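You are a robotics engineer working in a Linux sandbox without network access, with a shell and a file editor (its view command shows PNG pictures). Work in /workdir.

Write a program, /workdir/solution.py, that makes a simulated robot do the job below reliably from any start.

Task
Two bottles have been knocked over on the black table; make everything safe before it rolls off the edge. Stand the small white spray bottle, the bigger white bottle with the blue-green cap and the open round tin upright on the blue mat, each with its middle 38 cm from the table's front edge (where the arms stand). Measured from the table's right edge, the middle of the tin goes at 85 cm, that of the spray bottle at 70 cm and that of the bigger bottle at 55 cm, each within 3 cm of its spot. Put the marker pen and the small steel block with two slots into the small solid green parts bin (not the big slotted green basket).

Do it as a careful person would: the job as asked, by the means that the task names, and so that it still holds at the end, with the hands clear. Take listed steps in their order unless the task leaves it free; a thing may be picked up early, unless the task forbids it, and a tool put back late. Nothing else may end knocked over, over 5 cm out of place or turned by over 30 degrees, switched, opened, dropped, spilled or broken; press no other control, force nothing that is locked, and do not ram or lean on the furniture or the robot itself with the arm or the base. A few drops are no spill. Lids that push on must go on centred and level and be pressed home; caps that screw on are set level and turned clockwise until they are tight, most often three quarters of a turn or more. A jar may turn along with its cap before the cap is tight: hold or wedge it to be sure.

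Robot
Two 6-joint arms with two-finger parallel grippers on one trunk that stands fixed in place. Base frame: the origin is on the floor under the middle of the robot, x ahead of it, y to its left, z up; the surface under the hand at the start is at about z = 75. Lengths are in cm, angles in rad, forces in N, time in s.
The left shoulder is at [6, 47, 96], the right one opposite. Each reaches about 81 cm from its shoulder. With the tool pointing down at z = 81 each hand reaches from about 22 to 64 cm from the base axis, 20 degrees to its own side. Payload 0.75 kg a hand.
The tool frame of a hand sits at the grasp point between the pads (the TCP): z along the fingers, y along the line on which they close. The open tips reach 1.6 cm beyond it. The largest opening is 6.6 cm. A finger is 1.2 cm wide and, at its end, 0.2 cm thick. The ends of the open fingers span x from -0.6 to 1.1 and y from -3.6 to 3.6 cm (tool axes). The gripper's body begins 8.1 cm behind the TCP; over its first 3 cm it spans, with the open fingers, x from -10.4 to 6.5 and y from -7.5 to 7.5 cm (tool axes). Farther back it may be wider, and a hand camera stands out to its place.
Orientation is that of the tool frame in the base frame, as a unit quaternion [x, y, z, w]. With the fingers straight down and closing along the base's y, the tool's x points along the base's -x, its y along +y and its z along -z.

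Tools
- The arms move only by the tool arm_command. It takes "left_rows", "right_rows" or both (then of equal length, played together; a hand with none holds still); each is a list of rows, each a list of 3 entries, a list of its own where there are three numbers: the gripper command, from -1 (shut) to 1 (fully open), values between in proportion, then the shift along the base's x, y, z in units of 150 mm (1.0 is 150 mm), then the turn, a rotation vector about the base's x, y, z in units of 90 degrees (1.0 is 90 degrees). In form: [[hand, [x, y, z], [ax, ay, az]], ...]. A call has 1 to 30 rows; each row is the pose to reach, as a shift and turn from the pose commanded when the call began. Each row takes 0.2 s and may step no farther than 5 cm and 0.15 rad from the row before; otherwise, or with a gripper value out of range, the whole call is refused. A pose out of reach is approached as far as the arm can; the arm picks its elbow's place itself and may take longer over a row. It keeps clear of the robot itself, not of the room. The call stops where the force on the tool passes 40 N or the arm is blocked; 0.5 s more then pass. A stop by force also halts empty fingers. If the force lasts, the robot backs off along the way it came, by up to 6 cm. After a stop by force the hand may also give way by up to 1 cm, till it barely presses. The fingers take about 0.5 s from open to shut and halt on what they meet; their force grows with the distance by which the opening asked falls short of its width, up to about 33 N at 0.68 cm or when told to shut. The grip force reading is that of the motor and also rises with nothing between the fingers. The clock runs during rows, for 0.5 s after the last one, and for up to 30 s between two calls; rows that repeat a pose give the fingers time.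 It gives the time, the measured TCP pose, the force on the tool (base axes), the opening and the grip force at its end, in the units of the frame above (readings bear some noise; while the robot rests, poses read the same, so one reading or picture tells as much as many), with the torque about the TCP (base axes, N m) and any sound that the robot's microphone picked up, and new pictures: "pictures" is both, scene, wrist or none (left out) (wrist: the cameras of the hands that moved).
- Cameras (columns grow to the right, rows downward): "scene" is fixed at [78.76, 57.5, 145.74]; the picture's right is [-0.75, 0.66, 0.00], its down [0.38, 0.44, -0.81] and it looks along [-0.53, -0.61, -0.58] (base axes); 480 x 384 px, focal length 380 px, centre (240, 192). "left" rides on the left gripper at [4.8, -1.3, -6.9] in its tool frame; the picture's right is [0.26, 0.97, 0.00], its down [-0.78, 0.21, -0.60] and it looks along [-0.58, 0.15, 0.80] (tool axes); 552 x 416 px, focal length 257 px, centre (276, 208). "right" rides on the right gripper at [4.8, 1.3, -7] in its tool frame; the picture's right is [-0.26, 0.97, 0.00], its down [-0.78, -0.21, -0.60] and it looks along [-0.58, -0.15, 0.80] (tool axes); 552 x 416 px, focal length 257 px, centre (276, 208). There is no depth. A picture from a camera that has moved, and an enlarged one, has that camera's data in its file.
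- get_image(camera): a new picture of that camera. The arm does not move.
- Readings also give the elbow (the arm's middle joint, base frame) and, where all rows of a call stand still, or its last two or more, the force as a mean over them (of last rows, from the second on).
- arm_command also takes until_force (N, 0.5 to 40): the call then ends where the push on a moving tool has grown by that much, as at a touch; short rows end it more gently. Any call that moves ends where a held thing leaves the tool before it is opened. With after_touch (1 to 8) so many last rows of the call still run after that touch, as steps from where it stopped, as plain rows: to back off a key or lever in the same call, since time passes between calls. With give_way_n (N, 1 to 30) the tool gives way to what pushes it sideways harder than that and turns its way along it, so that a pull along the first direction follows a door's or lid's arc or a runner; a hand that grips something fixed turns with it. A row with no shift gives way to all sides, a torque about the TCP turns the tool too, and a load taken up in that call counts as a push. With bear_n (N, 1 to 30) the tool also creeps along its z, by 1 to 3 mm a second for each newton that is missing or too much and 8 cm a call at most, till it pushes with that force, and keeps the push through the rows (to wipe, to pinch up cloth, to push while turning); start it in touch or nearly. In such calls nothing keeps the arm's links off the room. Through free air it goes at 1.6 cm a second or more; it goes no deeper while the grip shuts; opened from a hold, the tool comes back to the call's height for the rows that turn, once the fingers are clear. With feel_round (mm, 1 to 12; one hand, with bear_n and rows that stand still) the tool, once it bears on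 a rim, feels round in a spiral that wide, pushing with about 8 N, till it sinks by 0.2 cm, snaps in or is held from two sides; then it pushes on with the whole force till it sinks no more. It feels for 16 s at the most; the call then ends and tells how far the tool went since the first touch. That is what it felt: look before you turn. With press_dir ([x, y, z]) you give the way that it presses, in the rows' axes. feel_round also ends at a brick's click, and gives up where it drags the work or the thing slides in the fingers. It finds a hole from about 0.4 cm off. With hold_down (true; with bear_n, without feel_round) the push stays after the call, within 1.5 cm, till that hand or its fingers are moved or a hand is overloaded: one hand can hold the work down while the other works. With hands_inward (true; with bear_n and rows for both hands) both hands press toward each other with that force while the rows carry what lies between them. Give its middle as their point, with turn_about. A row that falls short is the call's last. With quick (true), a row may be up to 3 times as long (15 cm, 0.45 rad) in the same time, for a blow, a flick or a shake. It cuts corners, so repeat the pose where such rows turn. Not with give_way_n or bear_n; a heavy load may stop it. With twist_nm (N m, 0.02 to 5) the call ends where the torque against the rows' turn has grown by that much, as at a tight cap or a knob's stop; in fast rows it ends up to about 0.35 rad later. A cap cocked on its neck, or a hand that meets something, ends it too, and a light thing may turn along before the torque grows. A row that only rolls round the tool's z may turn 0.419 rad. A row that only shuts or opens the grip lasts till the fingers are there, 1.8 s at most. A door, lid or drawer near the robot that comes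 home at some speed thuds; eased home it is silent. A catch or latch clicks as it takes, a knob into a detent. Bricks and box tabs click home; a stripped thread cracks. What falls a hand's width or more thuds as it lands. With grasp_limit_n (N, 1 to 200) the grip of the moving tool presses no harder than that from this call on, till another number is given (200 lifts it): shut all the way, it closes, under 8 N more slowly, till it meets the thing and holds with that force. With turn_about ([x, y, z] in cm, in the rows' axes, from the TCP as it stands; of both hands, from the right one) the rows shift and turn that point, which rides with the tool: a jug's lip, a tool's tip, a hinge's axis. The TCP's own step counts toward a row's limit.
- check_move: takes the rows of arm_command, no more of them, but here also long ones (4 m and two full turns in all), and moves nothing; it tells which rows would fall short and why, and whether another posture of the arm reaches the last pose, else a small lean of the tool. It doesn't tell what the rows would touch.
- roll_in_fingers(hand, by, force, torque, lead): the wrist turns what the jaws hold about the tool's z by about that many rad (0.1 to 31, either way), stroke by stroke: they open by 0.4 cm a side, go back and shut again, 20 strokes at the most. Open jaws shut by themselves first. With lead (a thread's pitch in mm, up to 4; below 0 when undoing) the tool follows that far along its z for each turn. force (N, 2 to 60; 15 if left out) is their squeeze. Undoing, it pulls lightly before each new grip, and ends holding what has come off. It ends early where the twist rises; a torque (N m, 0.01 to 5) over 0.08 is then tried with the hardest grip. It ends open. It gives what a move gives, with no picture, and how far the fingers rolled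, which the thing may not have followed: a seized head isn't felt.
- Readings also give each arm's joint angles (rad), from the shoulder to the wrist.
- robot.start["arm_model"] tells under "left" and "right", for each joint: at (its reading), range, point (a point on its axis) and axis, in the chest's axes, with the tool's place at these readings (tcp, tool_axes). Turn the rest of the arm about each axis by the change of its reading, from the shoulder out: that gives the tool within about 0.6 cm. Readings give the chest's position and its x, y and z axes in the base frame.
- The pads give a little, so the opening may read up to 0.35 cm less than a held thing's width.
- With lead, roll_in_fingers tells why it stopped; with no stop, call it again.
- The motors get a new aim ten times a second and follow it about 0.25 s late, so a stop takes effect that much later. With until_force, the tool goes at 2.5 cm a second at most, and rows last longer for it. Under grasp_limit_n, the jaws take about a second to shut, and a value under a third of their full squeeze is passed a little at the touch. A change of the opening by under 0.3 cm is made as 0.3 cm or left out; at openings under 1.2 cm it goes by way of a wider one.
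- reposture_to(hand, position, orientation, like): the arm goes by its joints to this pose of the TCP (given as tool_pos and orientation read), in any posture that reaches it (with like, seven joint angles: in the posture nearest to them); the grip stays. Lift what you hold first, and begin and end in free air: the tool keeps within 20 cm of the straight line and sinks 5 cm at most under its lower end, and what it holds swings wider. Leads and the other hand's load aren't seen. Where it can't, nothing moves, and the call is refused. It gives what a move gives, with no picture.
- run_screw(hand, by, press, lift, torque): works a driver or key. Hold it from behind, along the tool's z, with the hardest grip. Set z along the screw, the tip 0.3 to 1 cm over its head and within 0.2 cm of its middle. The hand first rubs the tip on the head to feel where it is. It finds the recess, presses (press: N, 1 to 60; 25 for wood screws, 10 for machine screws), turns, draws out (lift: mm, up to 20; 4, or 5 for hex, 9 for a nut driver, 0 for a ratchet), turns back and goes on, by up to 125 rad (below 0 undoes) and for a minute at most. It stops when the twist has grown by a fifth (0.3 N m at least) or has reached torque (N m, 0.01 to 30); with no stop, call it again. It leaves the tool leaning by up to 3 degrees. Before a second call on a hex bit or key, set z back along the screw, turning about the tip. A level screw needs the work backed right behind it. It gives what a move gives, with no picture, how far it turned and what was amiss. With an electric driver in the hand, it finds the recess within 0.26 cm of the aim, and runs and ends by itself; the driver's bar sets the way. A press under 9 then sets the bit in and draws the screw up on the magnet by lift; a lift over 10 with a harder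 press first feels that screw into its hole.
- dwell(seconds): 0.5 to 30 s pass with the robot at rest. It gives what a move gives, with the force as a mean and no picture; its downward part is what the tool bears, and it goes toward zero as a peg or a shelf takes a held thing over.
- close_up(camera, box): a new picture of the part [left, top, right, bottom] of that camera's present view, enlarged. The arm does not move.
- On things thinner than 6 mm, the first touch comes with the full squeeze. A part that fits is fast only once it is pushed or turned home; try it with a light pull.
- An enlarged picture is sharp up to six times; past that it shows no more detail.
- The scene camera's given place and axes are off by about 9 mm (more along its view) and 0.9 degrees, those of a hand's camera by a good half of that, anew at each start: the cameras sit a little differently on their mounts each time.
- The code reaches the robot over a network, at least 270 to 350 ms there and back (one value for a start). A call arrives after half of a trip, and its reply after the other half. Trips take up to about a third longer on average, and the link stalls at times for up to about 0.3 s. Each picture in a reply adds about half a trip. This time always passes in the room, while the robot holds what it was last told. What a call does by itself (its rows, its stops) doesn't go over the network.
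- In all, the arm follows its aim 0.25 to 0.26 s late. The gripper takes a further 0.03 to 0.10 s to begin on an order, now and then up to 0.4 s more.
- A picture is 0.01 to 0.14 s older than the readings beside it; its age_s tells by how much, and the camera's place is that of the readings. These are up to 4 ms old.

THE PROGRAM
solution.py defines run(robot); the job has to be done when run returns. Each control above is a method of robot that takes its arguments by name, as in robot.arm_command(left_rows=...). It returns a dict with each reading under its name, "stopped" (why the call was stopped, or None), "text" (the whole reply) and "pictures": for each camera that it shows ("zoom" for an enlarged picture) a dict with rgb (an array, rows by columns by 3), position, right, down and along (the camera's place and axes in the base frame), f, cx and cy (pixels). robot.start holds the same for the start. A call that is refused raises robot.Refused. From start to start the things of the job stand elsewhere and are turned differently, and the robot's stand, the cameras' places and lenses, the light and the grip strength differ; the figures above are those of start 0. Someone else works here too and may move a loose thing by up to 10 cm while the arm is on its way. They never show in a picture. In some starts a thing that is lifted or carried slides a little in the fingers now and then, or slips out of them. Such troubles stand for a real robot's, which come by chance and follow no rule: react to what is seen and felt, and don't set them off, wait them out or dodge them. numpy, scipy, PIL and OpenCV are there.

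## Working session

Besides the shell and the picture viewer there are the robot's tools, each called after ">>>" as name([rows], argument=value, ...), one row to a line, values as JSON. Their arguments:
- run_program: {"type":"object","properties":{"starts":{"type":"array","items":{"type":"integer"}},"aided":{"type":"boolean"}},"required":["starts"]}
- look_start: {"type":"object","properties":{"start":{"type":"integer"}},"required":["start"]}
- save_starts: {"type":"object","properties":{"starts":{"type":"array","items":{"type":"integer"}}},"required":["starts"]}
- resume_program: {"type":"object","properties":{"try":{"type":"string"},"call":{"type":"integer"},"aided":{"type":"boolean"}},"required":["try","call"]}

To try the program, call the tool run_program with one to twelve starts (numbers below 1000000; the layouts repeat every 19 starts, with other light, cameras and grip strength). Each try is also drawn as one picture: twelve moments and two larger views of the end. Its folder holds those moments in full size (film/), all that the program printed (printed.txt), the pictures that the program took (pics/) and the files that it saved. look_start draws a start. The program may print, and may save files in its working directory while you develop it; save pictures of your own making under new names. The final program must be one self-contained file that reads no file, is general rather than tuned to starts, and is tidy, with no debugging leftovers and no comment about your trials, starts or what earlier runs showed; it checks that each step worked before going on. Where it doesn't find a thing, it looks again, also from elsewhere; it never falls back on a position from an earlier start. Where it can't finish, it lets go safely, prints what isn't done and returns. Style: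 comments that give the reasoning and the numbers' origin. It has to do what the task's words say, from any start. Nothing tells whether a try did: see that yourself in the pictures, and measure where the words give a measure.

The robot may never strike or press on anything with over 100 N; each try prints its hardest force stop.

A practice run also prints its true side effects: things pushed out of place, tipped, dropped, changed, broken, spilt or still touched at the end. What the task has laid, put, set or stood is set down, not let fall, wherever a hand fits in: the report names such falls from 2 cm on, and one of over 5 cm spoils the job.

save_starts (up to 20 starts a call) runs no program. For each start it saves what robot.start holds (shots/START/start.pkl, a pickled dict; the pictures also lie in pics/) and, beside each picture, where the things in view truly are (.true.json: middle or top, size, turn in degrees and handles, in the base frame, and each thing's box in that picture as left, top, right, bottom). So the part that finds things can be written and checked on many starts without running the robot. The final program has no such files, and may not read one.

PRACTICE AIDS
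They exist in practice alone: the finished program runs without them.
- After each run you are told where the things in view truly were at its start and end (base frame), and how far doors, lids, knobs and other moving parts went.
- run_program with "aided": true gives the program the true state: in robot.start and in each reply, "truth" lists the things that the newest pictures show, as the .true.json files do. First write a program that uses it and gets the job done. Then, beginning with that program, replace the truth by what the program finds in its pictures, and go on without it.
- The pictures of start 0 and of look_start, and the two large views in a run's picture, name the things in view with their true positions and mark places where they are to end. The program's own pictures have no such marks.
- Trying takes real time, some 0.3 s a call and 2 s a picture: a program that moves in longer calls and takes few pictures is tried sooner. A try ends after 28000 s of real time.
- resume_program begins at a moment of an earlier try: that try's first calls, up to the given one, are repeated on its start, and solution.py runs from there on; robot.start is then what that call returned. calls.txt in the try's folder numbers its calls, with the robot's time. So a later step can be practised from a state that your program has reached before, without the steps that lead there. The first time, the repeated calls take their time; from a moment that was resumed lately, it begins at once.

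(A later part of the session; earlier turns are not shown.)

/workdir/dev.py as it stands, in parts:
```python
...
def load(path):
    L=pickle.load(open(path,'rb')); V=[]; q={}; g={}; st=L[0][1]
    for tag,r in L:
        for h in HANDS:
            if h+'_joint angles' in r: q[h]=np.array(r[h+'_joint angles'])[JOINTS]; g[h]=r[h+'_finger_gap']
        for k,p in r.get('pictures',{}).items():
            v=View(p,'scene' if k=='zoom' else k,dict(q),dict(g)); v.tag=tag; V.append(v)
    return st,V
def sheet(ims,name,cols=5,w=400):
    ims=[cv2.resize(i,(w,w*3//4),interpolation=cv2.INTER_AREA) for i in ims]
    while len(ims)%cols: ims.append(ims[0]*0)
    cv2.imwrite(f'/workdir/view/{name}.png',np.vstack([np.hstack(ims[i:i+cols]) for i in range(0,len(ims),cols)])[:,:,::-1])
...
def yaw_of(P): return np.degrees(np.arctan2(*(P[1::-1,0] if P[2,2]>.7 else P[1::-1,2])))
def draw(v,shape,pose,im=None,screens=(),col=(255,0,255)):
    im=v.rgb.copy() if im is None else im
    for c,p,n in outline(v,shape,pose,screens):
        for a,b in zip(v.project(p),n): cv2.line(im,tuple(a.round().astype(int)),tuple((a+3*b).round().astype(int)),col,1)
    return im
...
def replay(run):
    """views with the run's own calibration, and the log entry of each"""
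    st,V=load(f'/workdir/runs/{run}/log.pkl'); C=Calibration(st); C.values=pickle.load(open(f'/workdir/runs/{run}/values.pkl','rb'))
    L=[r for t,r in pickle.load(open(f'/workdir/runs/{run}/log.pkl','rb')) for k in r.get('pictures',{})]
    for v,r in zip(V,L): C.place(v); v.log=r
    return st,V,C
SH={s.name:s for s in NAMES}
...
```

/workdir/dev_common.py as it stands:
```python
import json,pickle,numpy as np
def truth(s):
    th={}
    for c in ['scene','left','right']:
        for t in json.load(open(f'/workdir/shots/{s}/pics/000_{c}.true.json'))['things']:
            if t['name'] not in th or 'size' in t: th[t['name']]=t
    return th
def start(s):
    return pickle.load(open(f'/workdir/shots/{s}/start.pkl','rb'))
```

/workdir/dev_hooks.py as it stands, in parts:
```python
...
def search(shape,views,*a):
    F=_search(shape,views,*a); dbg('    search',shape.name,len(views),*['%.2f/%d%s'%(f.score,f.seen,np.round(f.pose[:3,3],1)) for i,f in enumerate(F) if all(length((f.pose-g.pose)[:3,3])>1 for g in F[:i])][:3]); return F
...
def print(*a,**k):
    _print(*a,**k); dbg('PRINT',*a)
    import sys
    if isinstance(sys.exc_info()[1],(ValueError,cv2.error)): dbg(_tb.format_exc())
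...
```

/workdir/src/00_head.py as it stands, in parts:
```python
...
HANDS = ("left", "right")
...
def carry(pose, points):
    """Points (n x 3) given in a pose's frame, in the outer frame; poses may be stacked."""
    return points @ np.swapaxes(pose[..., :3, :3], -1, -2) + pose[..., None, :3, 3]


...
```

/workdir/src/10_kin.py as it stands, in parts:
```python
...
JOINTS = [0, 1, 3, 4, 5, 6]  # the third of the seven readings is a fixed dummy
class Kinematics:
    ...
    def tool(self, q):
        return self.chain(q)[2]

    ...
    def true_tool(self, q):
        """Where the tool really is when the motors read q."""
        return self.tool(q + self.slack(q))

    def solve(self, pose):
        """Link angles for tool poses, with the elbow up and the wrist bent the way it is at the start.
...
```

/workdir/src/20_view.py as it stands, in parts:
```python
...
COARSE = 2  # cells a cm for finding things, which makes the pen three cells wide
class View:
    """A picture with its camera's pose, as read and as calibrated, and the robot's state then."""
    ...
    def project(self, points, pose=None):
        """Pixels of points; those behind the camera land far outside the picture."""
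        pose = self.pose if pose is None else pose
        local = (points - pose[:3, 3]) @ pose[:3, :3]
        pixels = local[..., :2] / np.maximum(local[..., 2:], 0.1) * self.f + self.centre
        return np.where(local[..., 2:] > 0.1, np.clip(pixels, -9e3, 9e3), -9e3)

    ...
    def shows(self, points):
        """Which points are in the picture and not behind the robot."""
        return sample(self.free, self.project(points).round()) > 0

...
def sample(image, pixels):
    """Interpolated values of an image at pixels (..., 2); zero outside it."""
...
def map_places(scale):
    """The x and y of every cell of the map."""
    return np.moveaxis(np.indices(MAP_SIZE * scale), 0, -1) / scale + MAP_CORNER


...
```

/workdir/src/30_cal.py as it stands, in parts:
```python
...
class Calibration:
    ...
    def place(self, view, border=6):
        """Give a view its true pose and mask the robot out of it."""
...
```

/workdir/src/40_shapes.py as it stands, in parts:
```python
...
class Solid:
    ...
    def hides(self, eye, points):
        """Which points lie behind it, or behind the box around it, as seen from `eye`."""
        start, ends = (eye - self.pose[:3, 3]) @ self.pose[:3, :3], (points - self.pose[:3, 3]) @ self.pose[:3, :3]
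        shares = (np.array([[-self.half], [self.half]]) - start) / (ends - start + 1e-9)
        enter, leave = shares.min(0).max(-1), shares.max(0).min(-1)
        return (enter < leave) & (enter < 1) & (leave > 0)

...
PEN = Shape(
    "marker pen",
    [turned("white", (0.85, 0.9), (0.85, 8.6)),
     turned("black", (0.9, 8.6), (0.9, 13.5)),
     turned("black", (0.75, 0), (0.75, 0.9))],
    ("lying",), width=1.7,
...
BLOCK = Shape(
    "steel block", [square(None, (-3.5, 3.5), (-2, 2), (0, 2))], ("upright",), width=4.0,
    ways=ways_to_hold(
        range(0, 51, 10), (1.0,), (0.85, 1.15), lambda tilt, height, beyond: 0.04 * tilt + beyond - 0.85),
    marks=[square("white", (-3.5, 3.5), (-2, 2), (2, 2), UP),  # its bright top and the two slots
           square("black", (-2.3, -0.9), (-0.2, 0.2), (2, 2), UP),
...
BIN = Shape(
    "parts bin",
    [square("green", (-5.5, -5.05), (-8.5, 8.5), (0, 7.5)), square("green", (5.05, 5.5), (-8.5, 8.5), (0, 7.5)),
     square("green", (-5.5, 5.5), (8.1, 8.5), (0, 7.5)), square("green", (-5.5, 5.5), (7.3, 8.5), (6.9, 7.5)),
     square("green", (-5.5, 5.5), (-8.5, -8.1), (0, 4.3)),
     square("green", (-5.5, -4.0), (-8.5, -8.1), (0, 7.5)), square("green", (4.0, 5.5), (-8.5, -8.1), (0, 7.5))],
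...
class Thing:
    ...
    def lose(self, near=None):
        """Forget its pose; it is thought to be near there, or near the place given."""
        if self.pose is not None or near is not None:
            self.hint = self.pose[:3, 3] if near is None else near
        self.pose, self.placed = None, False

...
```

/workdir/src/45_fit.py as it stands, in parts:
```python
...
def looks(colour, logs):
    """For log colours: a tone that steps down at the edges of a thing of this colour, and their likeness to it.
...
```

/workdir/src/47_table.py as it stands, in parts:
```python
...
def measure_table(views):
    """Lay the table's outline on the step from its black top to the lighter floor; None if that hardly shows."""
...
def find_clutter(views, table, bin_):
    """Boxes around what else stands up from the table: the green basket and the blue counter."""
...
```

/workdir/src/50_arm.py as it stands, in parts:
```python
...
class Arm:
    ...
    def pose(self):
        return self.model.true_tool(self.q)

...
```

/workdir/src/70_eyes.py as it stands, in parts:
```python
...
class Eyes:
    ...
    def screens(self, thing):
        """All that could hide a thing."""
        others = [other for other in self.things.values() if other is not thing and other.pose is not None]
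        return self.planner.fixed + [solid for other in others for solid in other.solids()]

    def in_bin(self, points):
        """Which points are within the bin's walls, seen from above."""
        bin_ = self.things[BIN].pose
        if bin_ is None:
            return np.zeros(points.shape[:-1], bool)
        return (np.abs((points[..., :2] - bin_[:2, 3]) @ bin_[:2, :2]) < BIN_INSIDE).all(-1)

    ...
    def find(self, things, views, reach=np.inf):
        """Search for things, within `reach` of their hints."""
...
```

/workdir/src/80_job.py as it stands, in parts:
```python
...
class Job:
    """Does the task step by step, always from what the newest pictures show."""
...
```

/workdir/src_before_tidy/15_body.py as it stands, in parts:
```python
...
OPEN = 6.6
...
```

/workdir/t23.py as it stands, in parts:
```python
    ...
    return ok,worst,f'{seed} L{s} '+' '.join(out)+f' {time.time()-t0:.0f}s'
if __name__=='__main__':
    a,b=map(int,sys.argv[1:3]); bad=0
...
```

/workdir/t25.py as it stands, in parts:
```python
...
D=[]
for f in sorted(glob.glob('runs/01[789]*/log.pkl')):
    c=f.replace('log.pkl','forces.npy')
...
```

```bash
cd /workdir && cat >> dev.py <<'EOF'
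def from_pics(run,like,names,gaps=None):
    """views of a run without a log, placed with the calibration of the run `like` (same start)"""
    st,V,C=replay(like); q={h:np.array(st[h+'_joint angles'])[JOINTS] for h in HANDS}; out=[]
    mount={v.camera:np.linalg.inv(C.arms[v.camera].tool(q[v.camera]))@v.read for v in V[:3] if v.camera in HANDS}
    q=dict(V[-1].joints)
    for n in names:
        p=json.load(open(f'/workdir/runs/{run}/pics/{n}.json')); p['rgb']=cv2.imread(f'/workdir/runs/{run}/pics/{n}.png')[:,:,::-1].copy(); cam=n.split('_')[1]
        v=View(p,'scene' if cam=='zoom' else cam,{},{h:OPEN for h in HANDS})
        if cam in HANDS: q[cam]=C.arms[cam].solve(v.read@np.linalg.inv(mount[cam]))
        v.joints=dict(q); C.place(v); out.append(v)
    return st,V,C,out
def job_like(st,V,C,entry):
    class R: pass
    r=R(); r.start=st; j=Job(r); j.calibration.values=C.values
    S=[v for v in V if v.tag in('start','survey','zoom')]; j.planner.table=measure_table(S)
    for sh,t in j.things.items(): t.pose,t.placed=entry['belief'][sh.name]
    j.planner.fixed+=find_clutter(S,j.planner.table,j.things[BIN].pose)
    return j
EOF
cat > t27.py <<'EOF'
from dev import *
st,V,C,W=from_pics('021_start211','022_start211',['245_right','246_zoom','249_right','250_zoom'])
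j=job_like(st,V,C,V[-1].log); t=j.things[BLOCK]; t.lose(np.array([37,-8,85.]))
print({sh.name:x.pose is not None and x.pose[:3,3] for sh,x in j.things.items()})
area=j.eyes.in_bin(map_places(COARSE))
F=sorted([f for lift in(.4,1.6) for f in search(BLOCK,W,area,j.eyes.screens(t),lift)],key=lambda f:-f.score)
for f in F[:5]: print('%.2f/%d'%(f.score,f.seen),f.pose[:3,3],yaw_of(f.pose))
j.eyes.find([t],W,22.); print(t.shape.name,t.pose,t.placed)
sheet([draw(v,t.shape,t.pose if t.pose is not None else F[0].pose,screens=j.eyes.screens(t)) for v in W],'t27',2,640)
EOF
python t27.py
```

```text
{'spray bottle': array([50.61,  8.78, 81.9 ]), 'bigger bottle': array([51.07, -5.76, 83.1 ]), 'tin': array([51.18, 23.73, 78.3 ]), 'marker pen': array([ 28.2 , -38.52,  76.09]), 'steel block': False, 'parts bin': array([ 27.99, -38.  ,  78.75])}
0.59/32 [ 30.32 -35.73  77.42] 88.84979789169009
0.59/32 [ 29.8  -37.11  76.31] 84.94961693872155
0.56/30 [ 30.33 -35.41  77.43] 90.19098473013837
0.54/28 [ 29.9  -37.56  76.23] 80.05115960483731
0.53/30 [ 29.76 -36.98  76.32] 87.85245244056796
steel block [[  0.02  -1.     0.09  30.32]
 [  1.     0.02  -0.06 -35.73]
 [  0.05   0.09   0.99  77.42]
 [  0.     0.     0.     1.  ]] True
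```

View /workdir/view/t27.png

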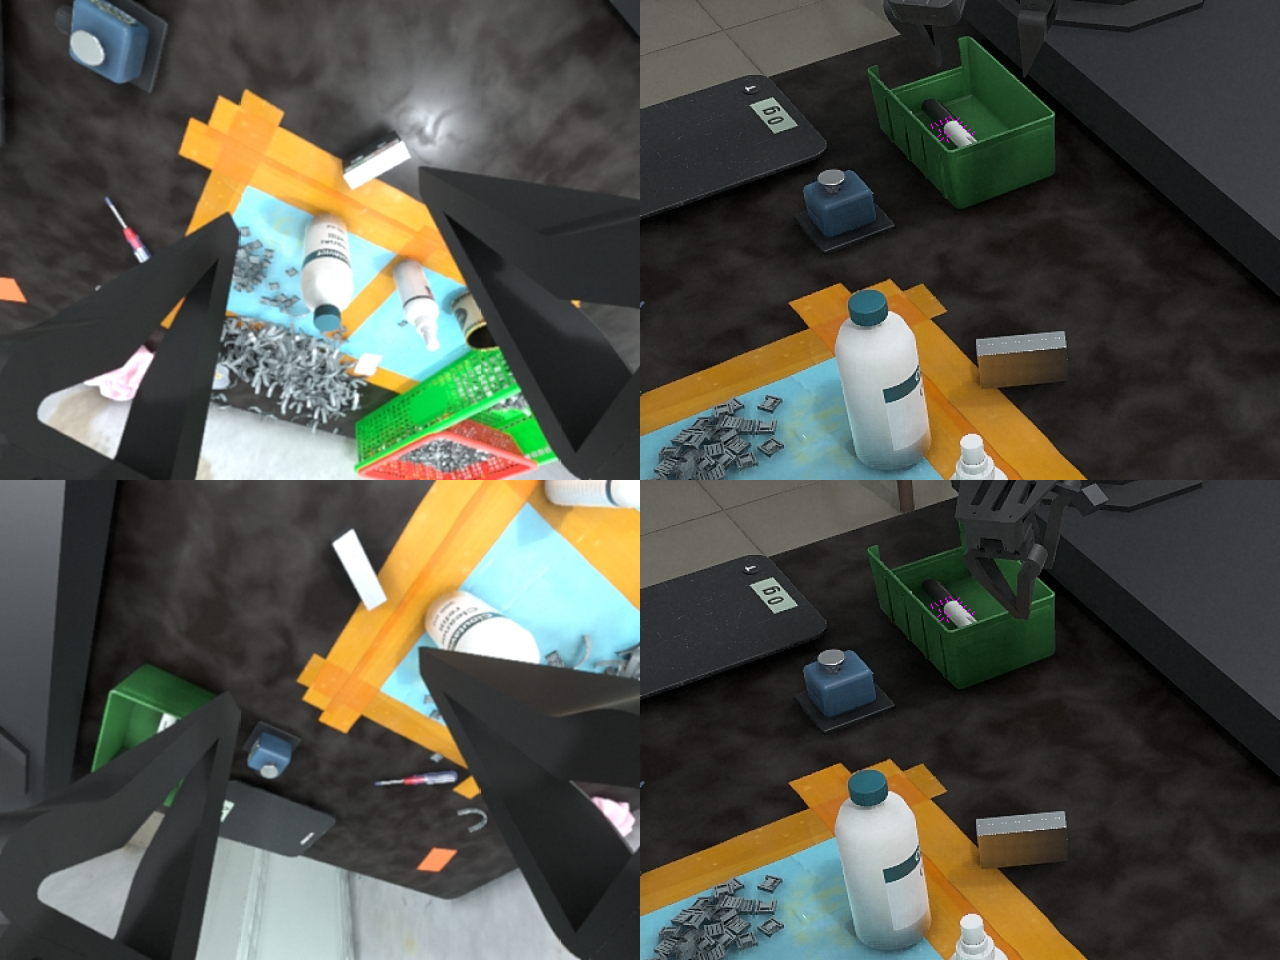

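```bash
cd /workdir && cat > t28.py <<'EOF'
# in-bin sightings: positives and negatives, with the colour of their inside
from dev import *
import multiprocessing as mp
def inside(shape,pose,views,screens):
    part=shape.visible[0]; P=part.points; lo,hi=P.min(0),P.max(0); mid=(lo+hi)/2
    pts=carry(pose,mid+0.6*(np.stack(np.meshgrid(*[np.linspace(a,b,5) for a,b in zip(lo,hi)]),-1).reshape(-1,3)-mid)); out=[]
    for v in views:
        k=v.shows(pts)
        for s in screens: k&=~s.hides(v.pose[:3,3],pts)
        if k.any(): out.append(sample(v.logs,v.project(pts[k])))
    if not out: return 0,0,0,0
    L=np.concatenate(out); return looks('white',L)[1].mean(),looks('green',L)[1].mean(),np.median(L.min(1)),len(L)
def one(run):
    st,V,C=replay(run); out=[]; ims=[]
    j=None
    for i,v in enumerate(V):
        if v.camera=='scene' or v.tag not in('inspect','lower','deliver') or v.log.get('current') not in(PEN.name,BLOCK.name): continue
        j=j or job_like(st,V,C,v.log)
        for sh,t in j.things.items(): t.pose,t.placed=v.log['belief'][sh.name]
        if j.things[BIN].pose is None or not j.eyes.in_bin(C.arms[v.camera].true_tool(v.joints[v.camera])[:3,3]+0) and v.tag!='inspect': continue
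        cur=SH[v.log['current']]
        if v.tag=='inspect':
            if not j.eyes.in_bin(j.things[cur].pose[:3,3]): continue
            cases=[(cur,True)]+([(BLOCK,False)] if cur is PEN and not j.things[BLOCK].placed else [])
        else: continue
        for sh,pos in cases:
            t=j.things[sh]; keep=t.pose; t.pose=None
            if not pos: j.things[PEN].pose=found if found is not None else keepp
            scr=j.eyes.screens(t); area=j.eyes.in_bin(map_places(COARSE))
            F=[f for lift in((.4,) if sh is PEN else(.4,1.6)) for f in search(sh,[v],area,scr,lift) if f.seen>=25 and j.eyes.in_bin(f.pose[:3,3])]
            G=[f for f in F if f.score>=.5] or F
            f=max(G,key=lambda f:f.support,default=None)
            if sh is PEN: found=f and f.pose; keepp=keep
            t.pose=keep
            if f is None: out.append(f'{run} {i} {sh.name[:3]} {pos} none'); continue
            out.append(f'{run} {i} {sh.name[:3]} {pos} %.2f/%d'%(f.score,f.seen)+' white %.2f green %.2f min %.1f n %d'%inside(sh,f.pose,[v],scr))
            if sh is BLOCK and pos: ims.append(draw(v,sh,f.pose,screens=scr))
    return out,ims
if __name__=='__main__':
    runs=sorted(os.path.basename(os.path.dirname(f)) for f in glob.glob('runs/01[789]*/log.pkl')+glob.glob('runs/02*/log.pkl')); I=[]; O=[]
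    with mp.Pool(2) as p:
        for o,ims in p.imap(one,runs): O+=o; I+=ims
    for l in sorted(O,key=lambda l:l.split()[2:4]): print(l)
    sheet(I,'t28',6,300)
EOF
(time OMP_NUM_THREADS=1 timeout 560 python t28.py) 2>&1 | tail -130
```

```text
017_start38 65 mar True 0.87/61 white 1.00 green 0.00 min 5.6 n 125
017_start40 72 mar True 0.82/52 white 1.00 green 0.00 min 5.5 n 115
017_start42 74 mar True 0.77/51 white 1.00 green 0.00 min 5.6 n 106
017_start43 57 mar True 0.80/61 white 1.00 green 0.00 min 5.6 n 125
017_start44 56 mar True 0.84/47 white 1.00 green 0.00 min 5.6 n 81
017_start45 60 mar True 0.75/66 white 1.00 green 0.00 min 5.5 n 125
017_start46 65 mar True 0.81/52 white 1.00 green 0.00 min 5.6 n 109
017_start47 81 mar True 0.82/54 white 1.00 green 0.00 min 5.5 n 111
017_start48 55 mar True 0.81/51 white 0.98 green 0.00 min 5.6 n 98
017_start49 77 mar True 0.83/55 white 1.00 green 0.00 min 5.5 n 125
017_start50 107 mar True 0.81/44 white 1.00 green 0.00 min 5.5 n 125
017_start51 93 mar True 0.86/63 white 1.00 green 0.00 min 5.6 n 125
018_start52 63 mar True 0.81/54 white 1.00 green 0.00 min 5.5 n 125
018_start53 59 mar True 0.82/62 white 1.00 green 0.00 min 5.5 n 125
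018_start54 66 mar True 0.80/62 white 1.00 green 0.00 min 5.6 n 125
018_start55 73 mar True 0.80/55 white 1.00 green 0.00 min 5.6 n 123
018_start56 66 mar True 0.84/47 white 1.00 green 0.00 min 5.4 n 125
018_start58 74 mar True 0.79/56 white 1.00 green 0.00 min 5.3 n 125
018_start59 64 mar True 0.84/56 white 1.00 green 0.00 min 5.5 n 106
018_start60 54 mar True 0.82/49 white 1.00 green 0.00 min 5.6 n 125
018_start65 70 mar True 0.80/55 white 1.00 green 0.00 min 5.6 n 115
018_start68 71 mar True 0.80/59 white 1.00 green 0.00 min 5.6 n 125
019_start101 57 mar True 0.80/56 white 1.00 green 0.00 min 5.6 n 125
019_start102 80 mar True 0.73/68 white 1.00 green 0.00 min 5.6 n 125
019_start103 63 mar True 0.80/50 white 1.00 green 0.00 min 5.5 n 102
019_start104 80 mar True 0.80/54 white 1.00 green 0.00 min 5.6 n 95
019_start105 55 mar True 0.81/69 white 1.00 green 0.00 min 5.5 n 125
019_start107 67 mar True 0.83/63 white 1.00 green 0.00 min 5.6 n 125
019_start108 73 mar True 0.81/64 white 1.00 green 0.00 min 5.5 n 125
019_start111 62 mar True 0.77/57 white 1.00 green 0.00 min 5.6 n 125
019_start113 56 mar True 0.85/58 white 1.00 green 0.00 min 5.5 n 125
019_start114 64 mar True 0.85/51 white 1.00 green 0.00 min 5.6 n 125
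019_start117 54 mar True 0.82/54 white 1.00 green 0.00 min 5.6 n 114
019_start118 66 mar True 0.80/62 white 1.00 green 0.00 min 5.5 n 125
020_start102 56 mar True 0.78/44 white 1.00 green 0.00 min 5.6 n 115
020_start107 79 mar True 0.84/65 white 1.00 green 0.00 min 5.6 n 125
022_start211 71 mar True 0.78/63 white 1.00 green 0.00 min 5.6 n 125
017_start38 65 ste False 0.46/63 white 0.40 green 0.60 min 4.7 n 125
017_start40 72 ste False 0.49/44 white 0.59 green 0.43 min 4.9 n 85
017_start42 74 ste False 0.44/39 white 0.42 green 0.58 min 4.6 n 95
017_start43 57 ste False 0.57/45 white 0.35 green 0.68 min 5.0 n 90
017_start44 56 ste False 0.41/42 white 0.35 green 0.65 min 4.6 n 85
017_start45 60 ste False 0.49/49 white 0.45 green 0.55 min 4.7 n 110
017_start46 65 ste False 0.64/40 white 0.77 green 0.30 min 5.4 n 70
017_start47 81 ste False 0.51/42 white 0.48 green 0.52 min 4.9 n 85
017_start48 55 ste False 0.40/49 white 0.37 green 0.47 min 4.8 n 120
017_start49 77 ste False 0.45/48 white 0.40 green 0.60 min 4.6 n 125
017_start50 107 ste False 0.47/63 white 0.40 green 0.60 min 4.7 n 125
017_start51 93 ste False 0.51/54 white 0.40 green 0.60 min 4.7 n 125
018_start52 63 ste False 0.54/60 white 0.40 green 0.60 min 4.7 n 125
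018_start53 59 ste False 0.50/43 white 0.56 green 0.44 min 5.4 n 90
018_start54 66 ste False 0.49/59 white 0.40 green 0.60 min 4.7 n 125
018_start55 73 ste False 0.52/41 white 0.42 green 0.61 min 5.0 n 85
018_start56 66 ste False 0.54/55 white 0.40 green 0.59 min 4.8 n 125
018_start58 74 ste False 0.45/44 white 0.59 green 0.35 min 4.9 n 125
018_start59 64 ste False 0.47/49 white 0.55 green 0.50 min 5.0 n 115
018_start60 54 ste False 0.51/52 white 0.40 green 0.60 min 4.8 n 125
018_start65 70 ste False 0.45/43 white 0.62 green 0.41 min 5.1 n 85
018_start68 71 ste False 0.47/42 white 0.63 green 0.42 min 5.4 n 95
019_start101 57 ste False 0.49/44 white 0.40 green 0.59 min 4.9 n 125
019_start102 80 ste False 0.63/44 white 0.29 green 0.71 min 5.1 n 85
019_start103 63 ste False 0.65/43 white 0.62 green 0.40 min 4.9 n 75
019_start104 80 ste False 0.44/42 white 0.43 green 0.57 min 5.1 n 75
019_start105 55 ste False 0.50/56 white 0.44 green 0.53 min 4.8 n 125
019_start107 67 ste False 0.56/55 white 0.39 green 0.61 min 4.8 n 125
019_start108 73 ste False 0.47/51 white 0.40 green 0.60 min 4.7 n 125
019_start111 62 ste False 0.48/43 white 0.47 green 0.53 min 4.9 n 85
019_start113 56 ste False 0.50/58 white 0.40 green 0.59 min 4.9 n 125
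019_start114 64 ste False 0.47/60 white 0.40 green 0.60 min 4.8 n 125
019_start117 54 ste False 0.48/43 white 0.47 green 0.53 min 4.6 n 85
019_start118 66 ste False 0.53/43 white 0.55 green 0.44 min 5.3 n 90
020_start102 56 ste False 0.47/55 white 0.33 green 0.67 min 4.9 n 120
020_start107 79 ste False 0.56/57 white 0.38 green 0.61 min 4.8 n 125
022_start211 71 ste False 0.47/45 white 0.65 green 0.39 min 5.5 n 95
017_start38 76 ste True 0.79/61 white 0.89 green 0.01 min 5.4 n 125
017_start40 81 ste True 0.73/55 white 0.79 green 0.04 min 5.5 n 125
017_start42 83 ste True 0.58/61 white 0.41 green 0.45 min 4.8 n 125
017_start43 66 ste True 0.75/53 white 0.87 green 0.03 min 5.6 n 125
017_start44 65 ste True 0.75/62 white 0.85 green 0.01 min 5.5 n 125
017_start45 69 ste True 0.71/54 white 0.86 green 0.00 min 5.4 n 125
017_start46 74 ste True 0.76/52 white 0.64 green 0.11 min 4.9 n 125
017_start47 100 ste True 0.81/55 white 0.71 green 0.01 min 5.1 n 125
017_start48 64 ste True 0.85/63 white 0.91 green 0.01 min 5.5 n 125
017_start49 86 ste True 0.62/55 white 0.72 green 0.20 min 5.3 n 120
017_start50 116 ste True 0.66/53 white 0.79 green 0.07 min 5.5 n 125
017_start51 111 ste True 0.75/53 white 0.77 green 0.09 min 5.3 n 125
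018_start52 72 ste True 0.77/56 white 0.86 green 0.00 min 5.5 n 125
018_start53 78 ste True 0.75/52 white 0.69 green 0.05 min 5.2 n 125
018_start54 75 ste True 0.70/63 white 0.96 green 0.00 min 5.6 n 125
018_start55 82 ste True 0.69/50 white 0.70 green 0.10 min 5.0 n 125
018_start56 75 ste True 0.73/63 white 0.60 green 0.02 min 4.9 n 125
018_start58 83 ste True 0.85/61 white 0.81 green 0.01 min 5.2 n 125
018_start59 73 ste True 0.77/63 white 0.85 green 0.01 min 5.5 n 125
018_start60 63 ste True 0.76/63 white 0.81 green 0.02 min 5.4 n 125
018_start65 79 ste True 0.71/63 white 0.89 green 0.00 min 5.6 n 125
018_start68 80 ste True 0.70/53 white 0.83 green 0.04 min 5.4 n 125
019_start101 75 ste True 0.70/65 white 0.92 green 0.00 min 5.6 n 125
019_start102 98 ste True 0.71/54 white 0.92 green 0.00 min 5.6 n 125
019_start103 72 ste True 0.78/52 white 0.54 green 0.13 min 4.8 n 125
019_start104 91 ste True 0.69/53 white 0.83 green 0.06 min 5.5 n 125
019_start105 64 ste True 0.82/53 white 0.86 green 0.00 min 5.5 n 125
019_start108 90 ste True 0.75/61 white 0.85 green 0.03 min 5.5 n 125
019_start111 71 ste True 0.84/54 white 0.80 green 0.06 min 5.5 n 125
019_start113 65 ste True 0.73/49 white 0.72 green 0.04 min 5.1 n 125
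019_start114 75 ste True 0.68/58 white 0.83 green 0.03 min 5.5 n 125
019_start117 64 ste True 0.71/51 white 0.65 green 0.08 min 4.9 n 125
019_start118 75 ste True 0.82/65 white 0.87 green 0.02 min 5.4 n 125
020_start102 65 ste True 0.68/54 white 0.75 green 0.14 min 5.1 n 125
022_start211 80 ste True 0.65/63 white 0.88 green 0.00 min 5.6 n 125

real	0m37.305s
user	1m8.703s
sys	0m2.762s
```

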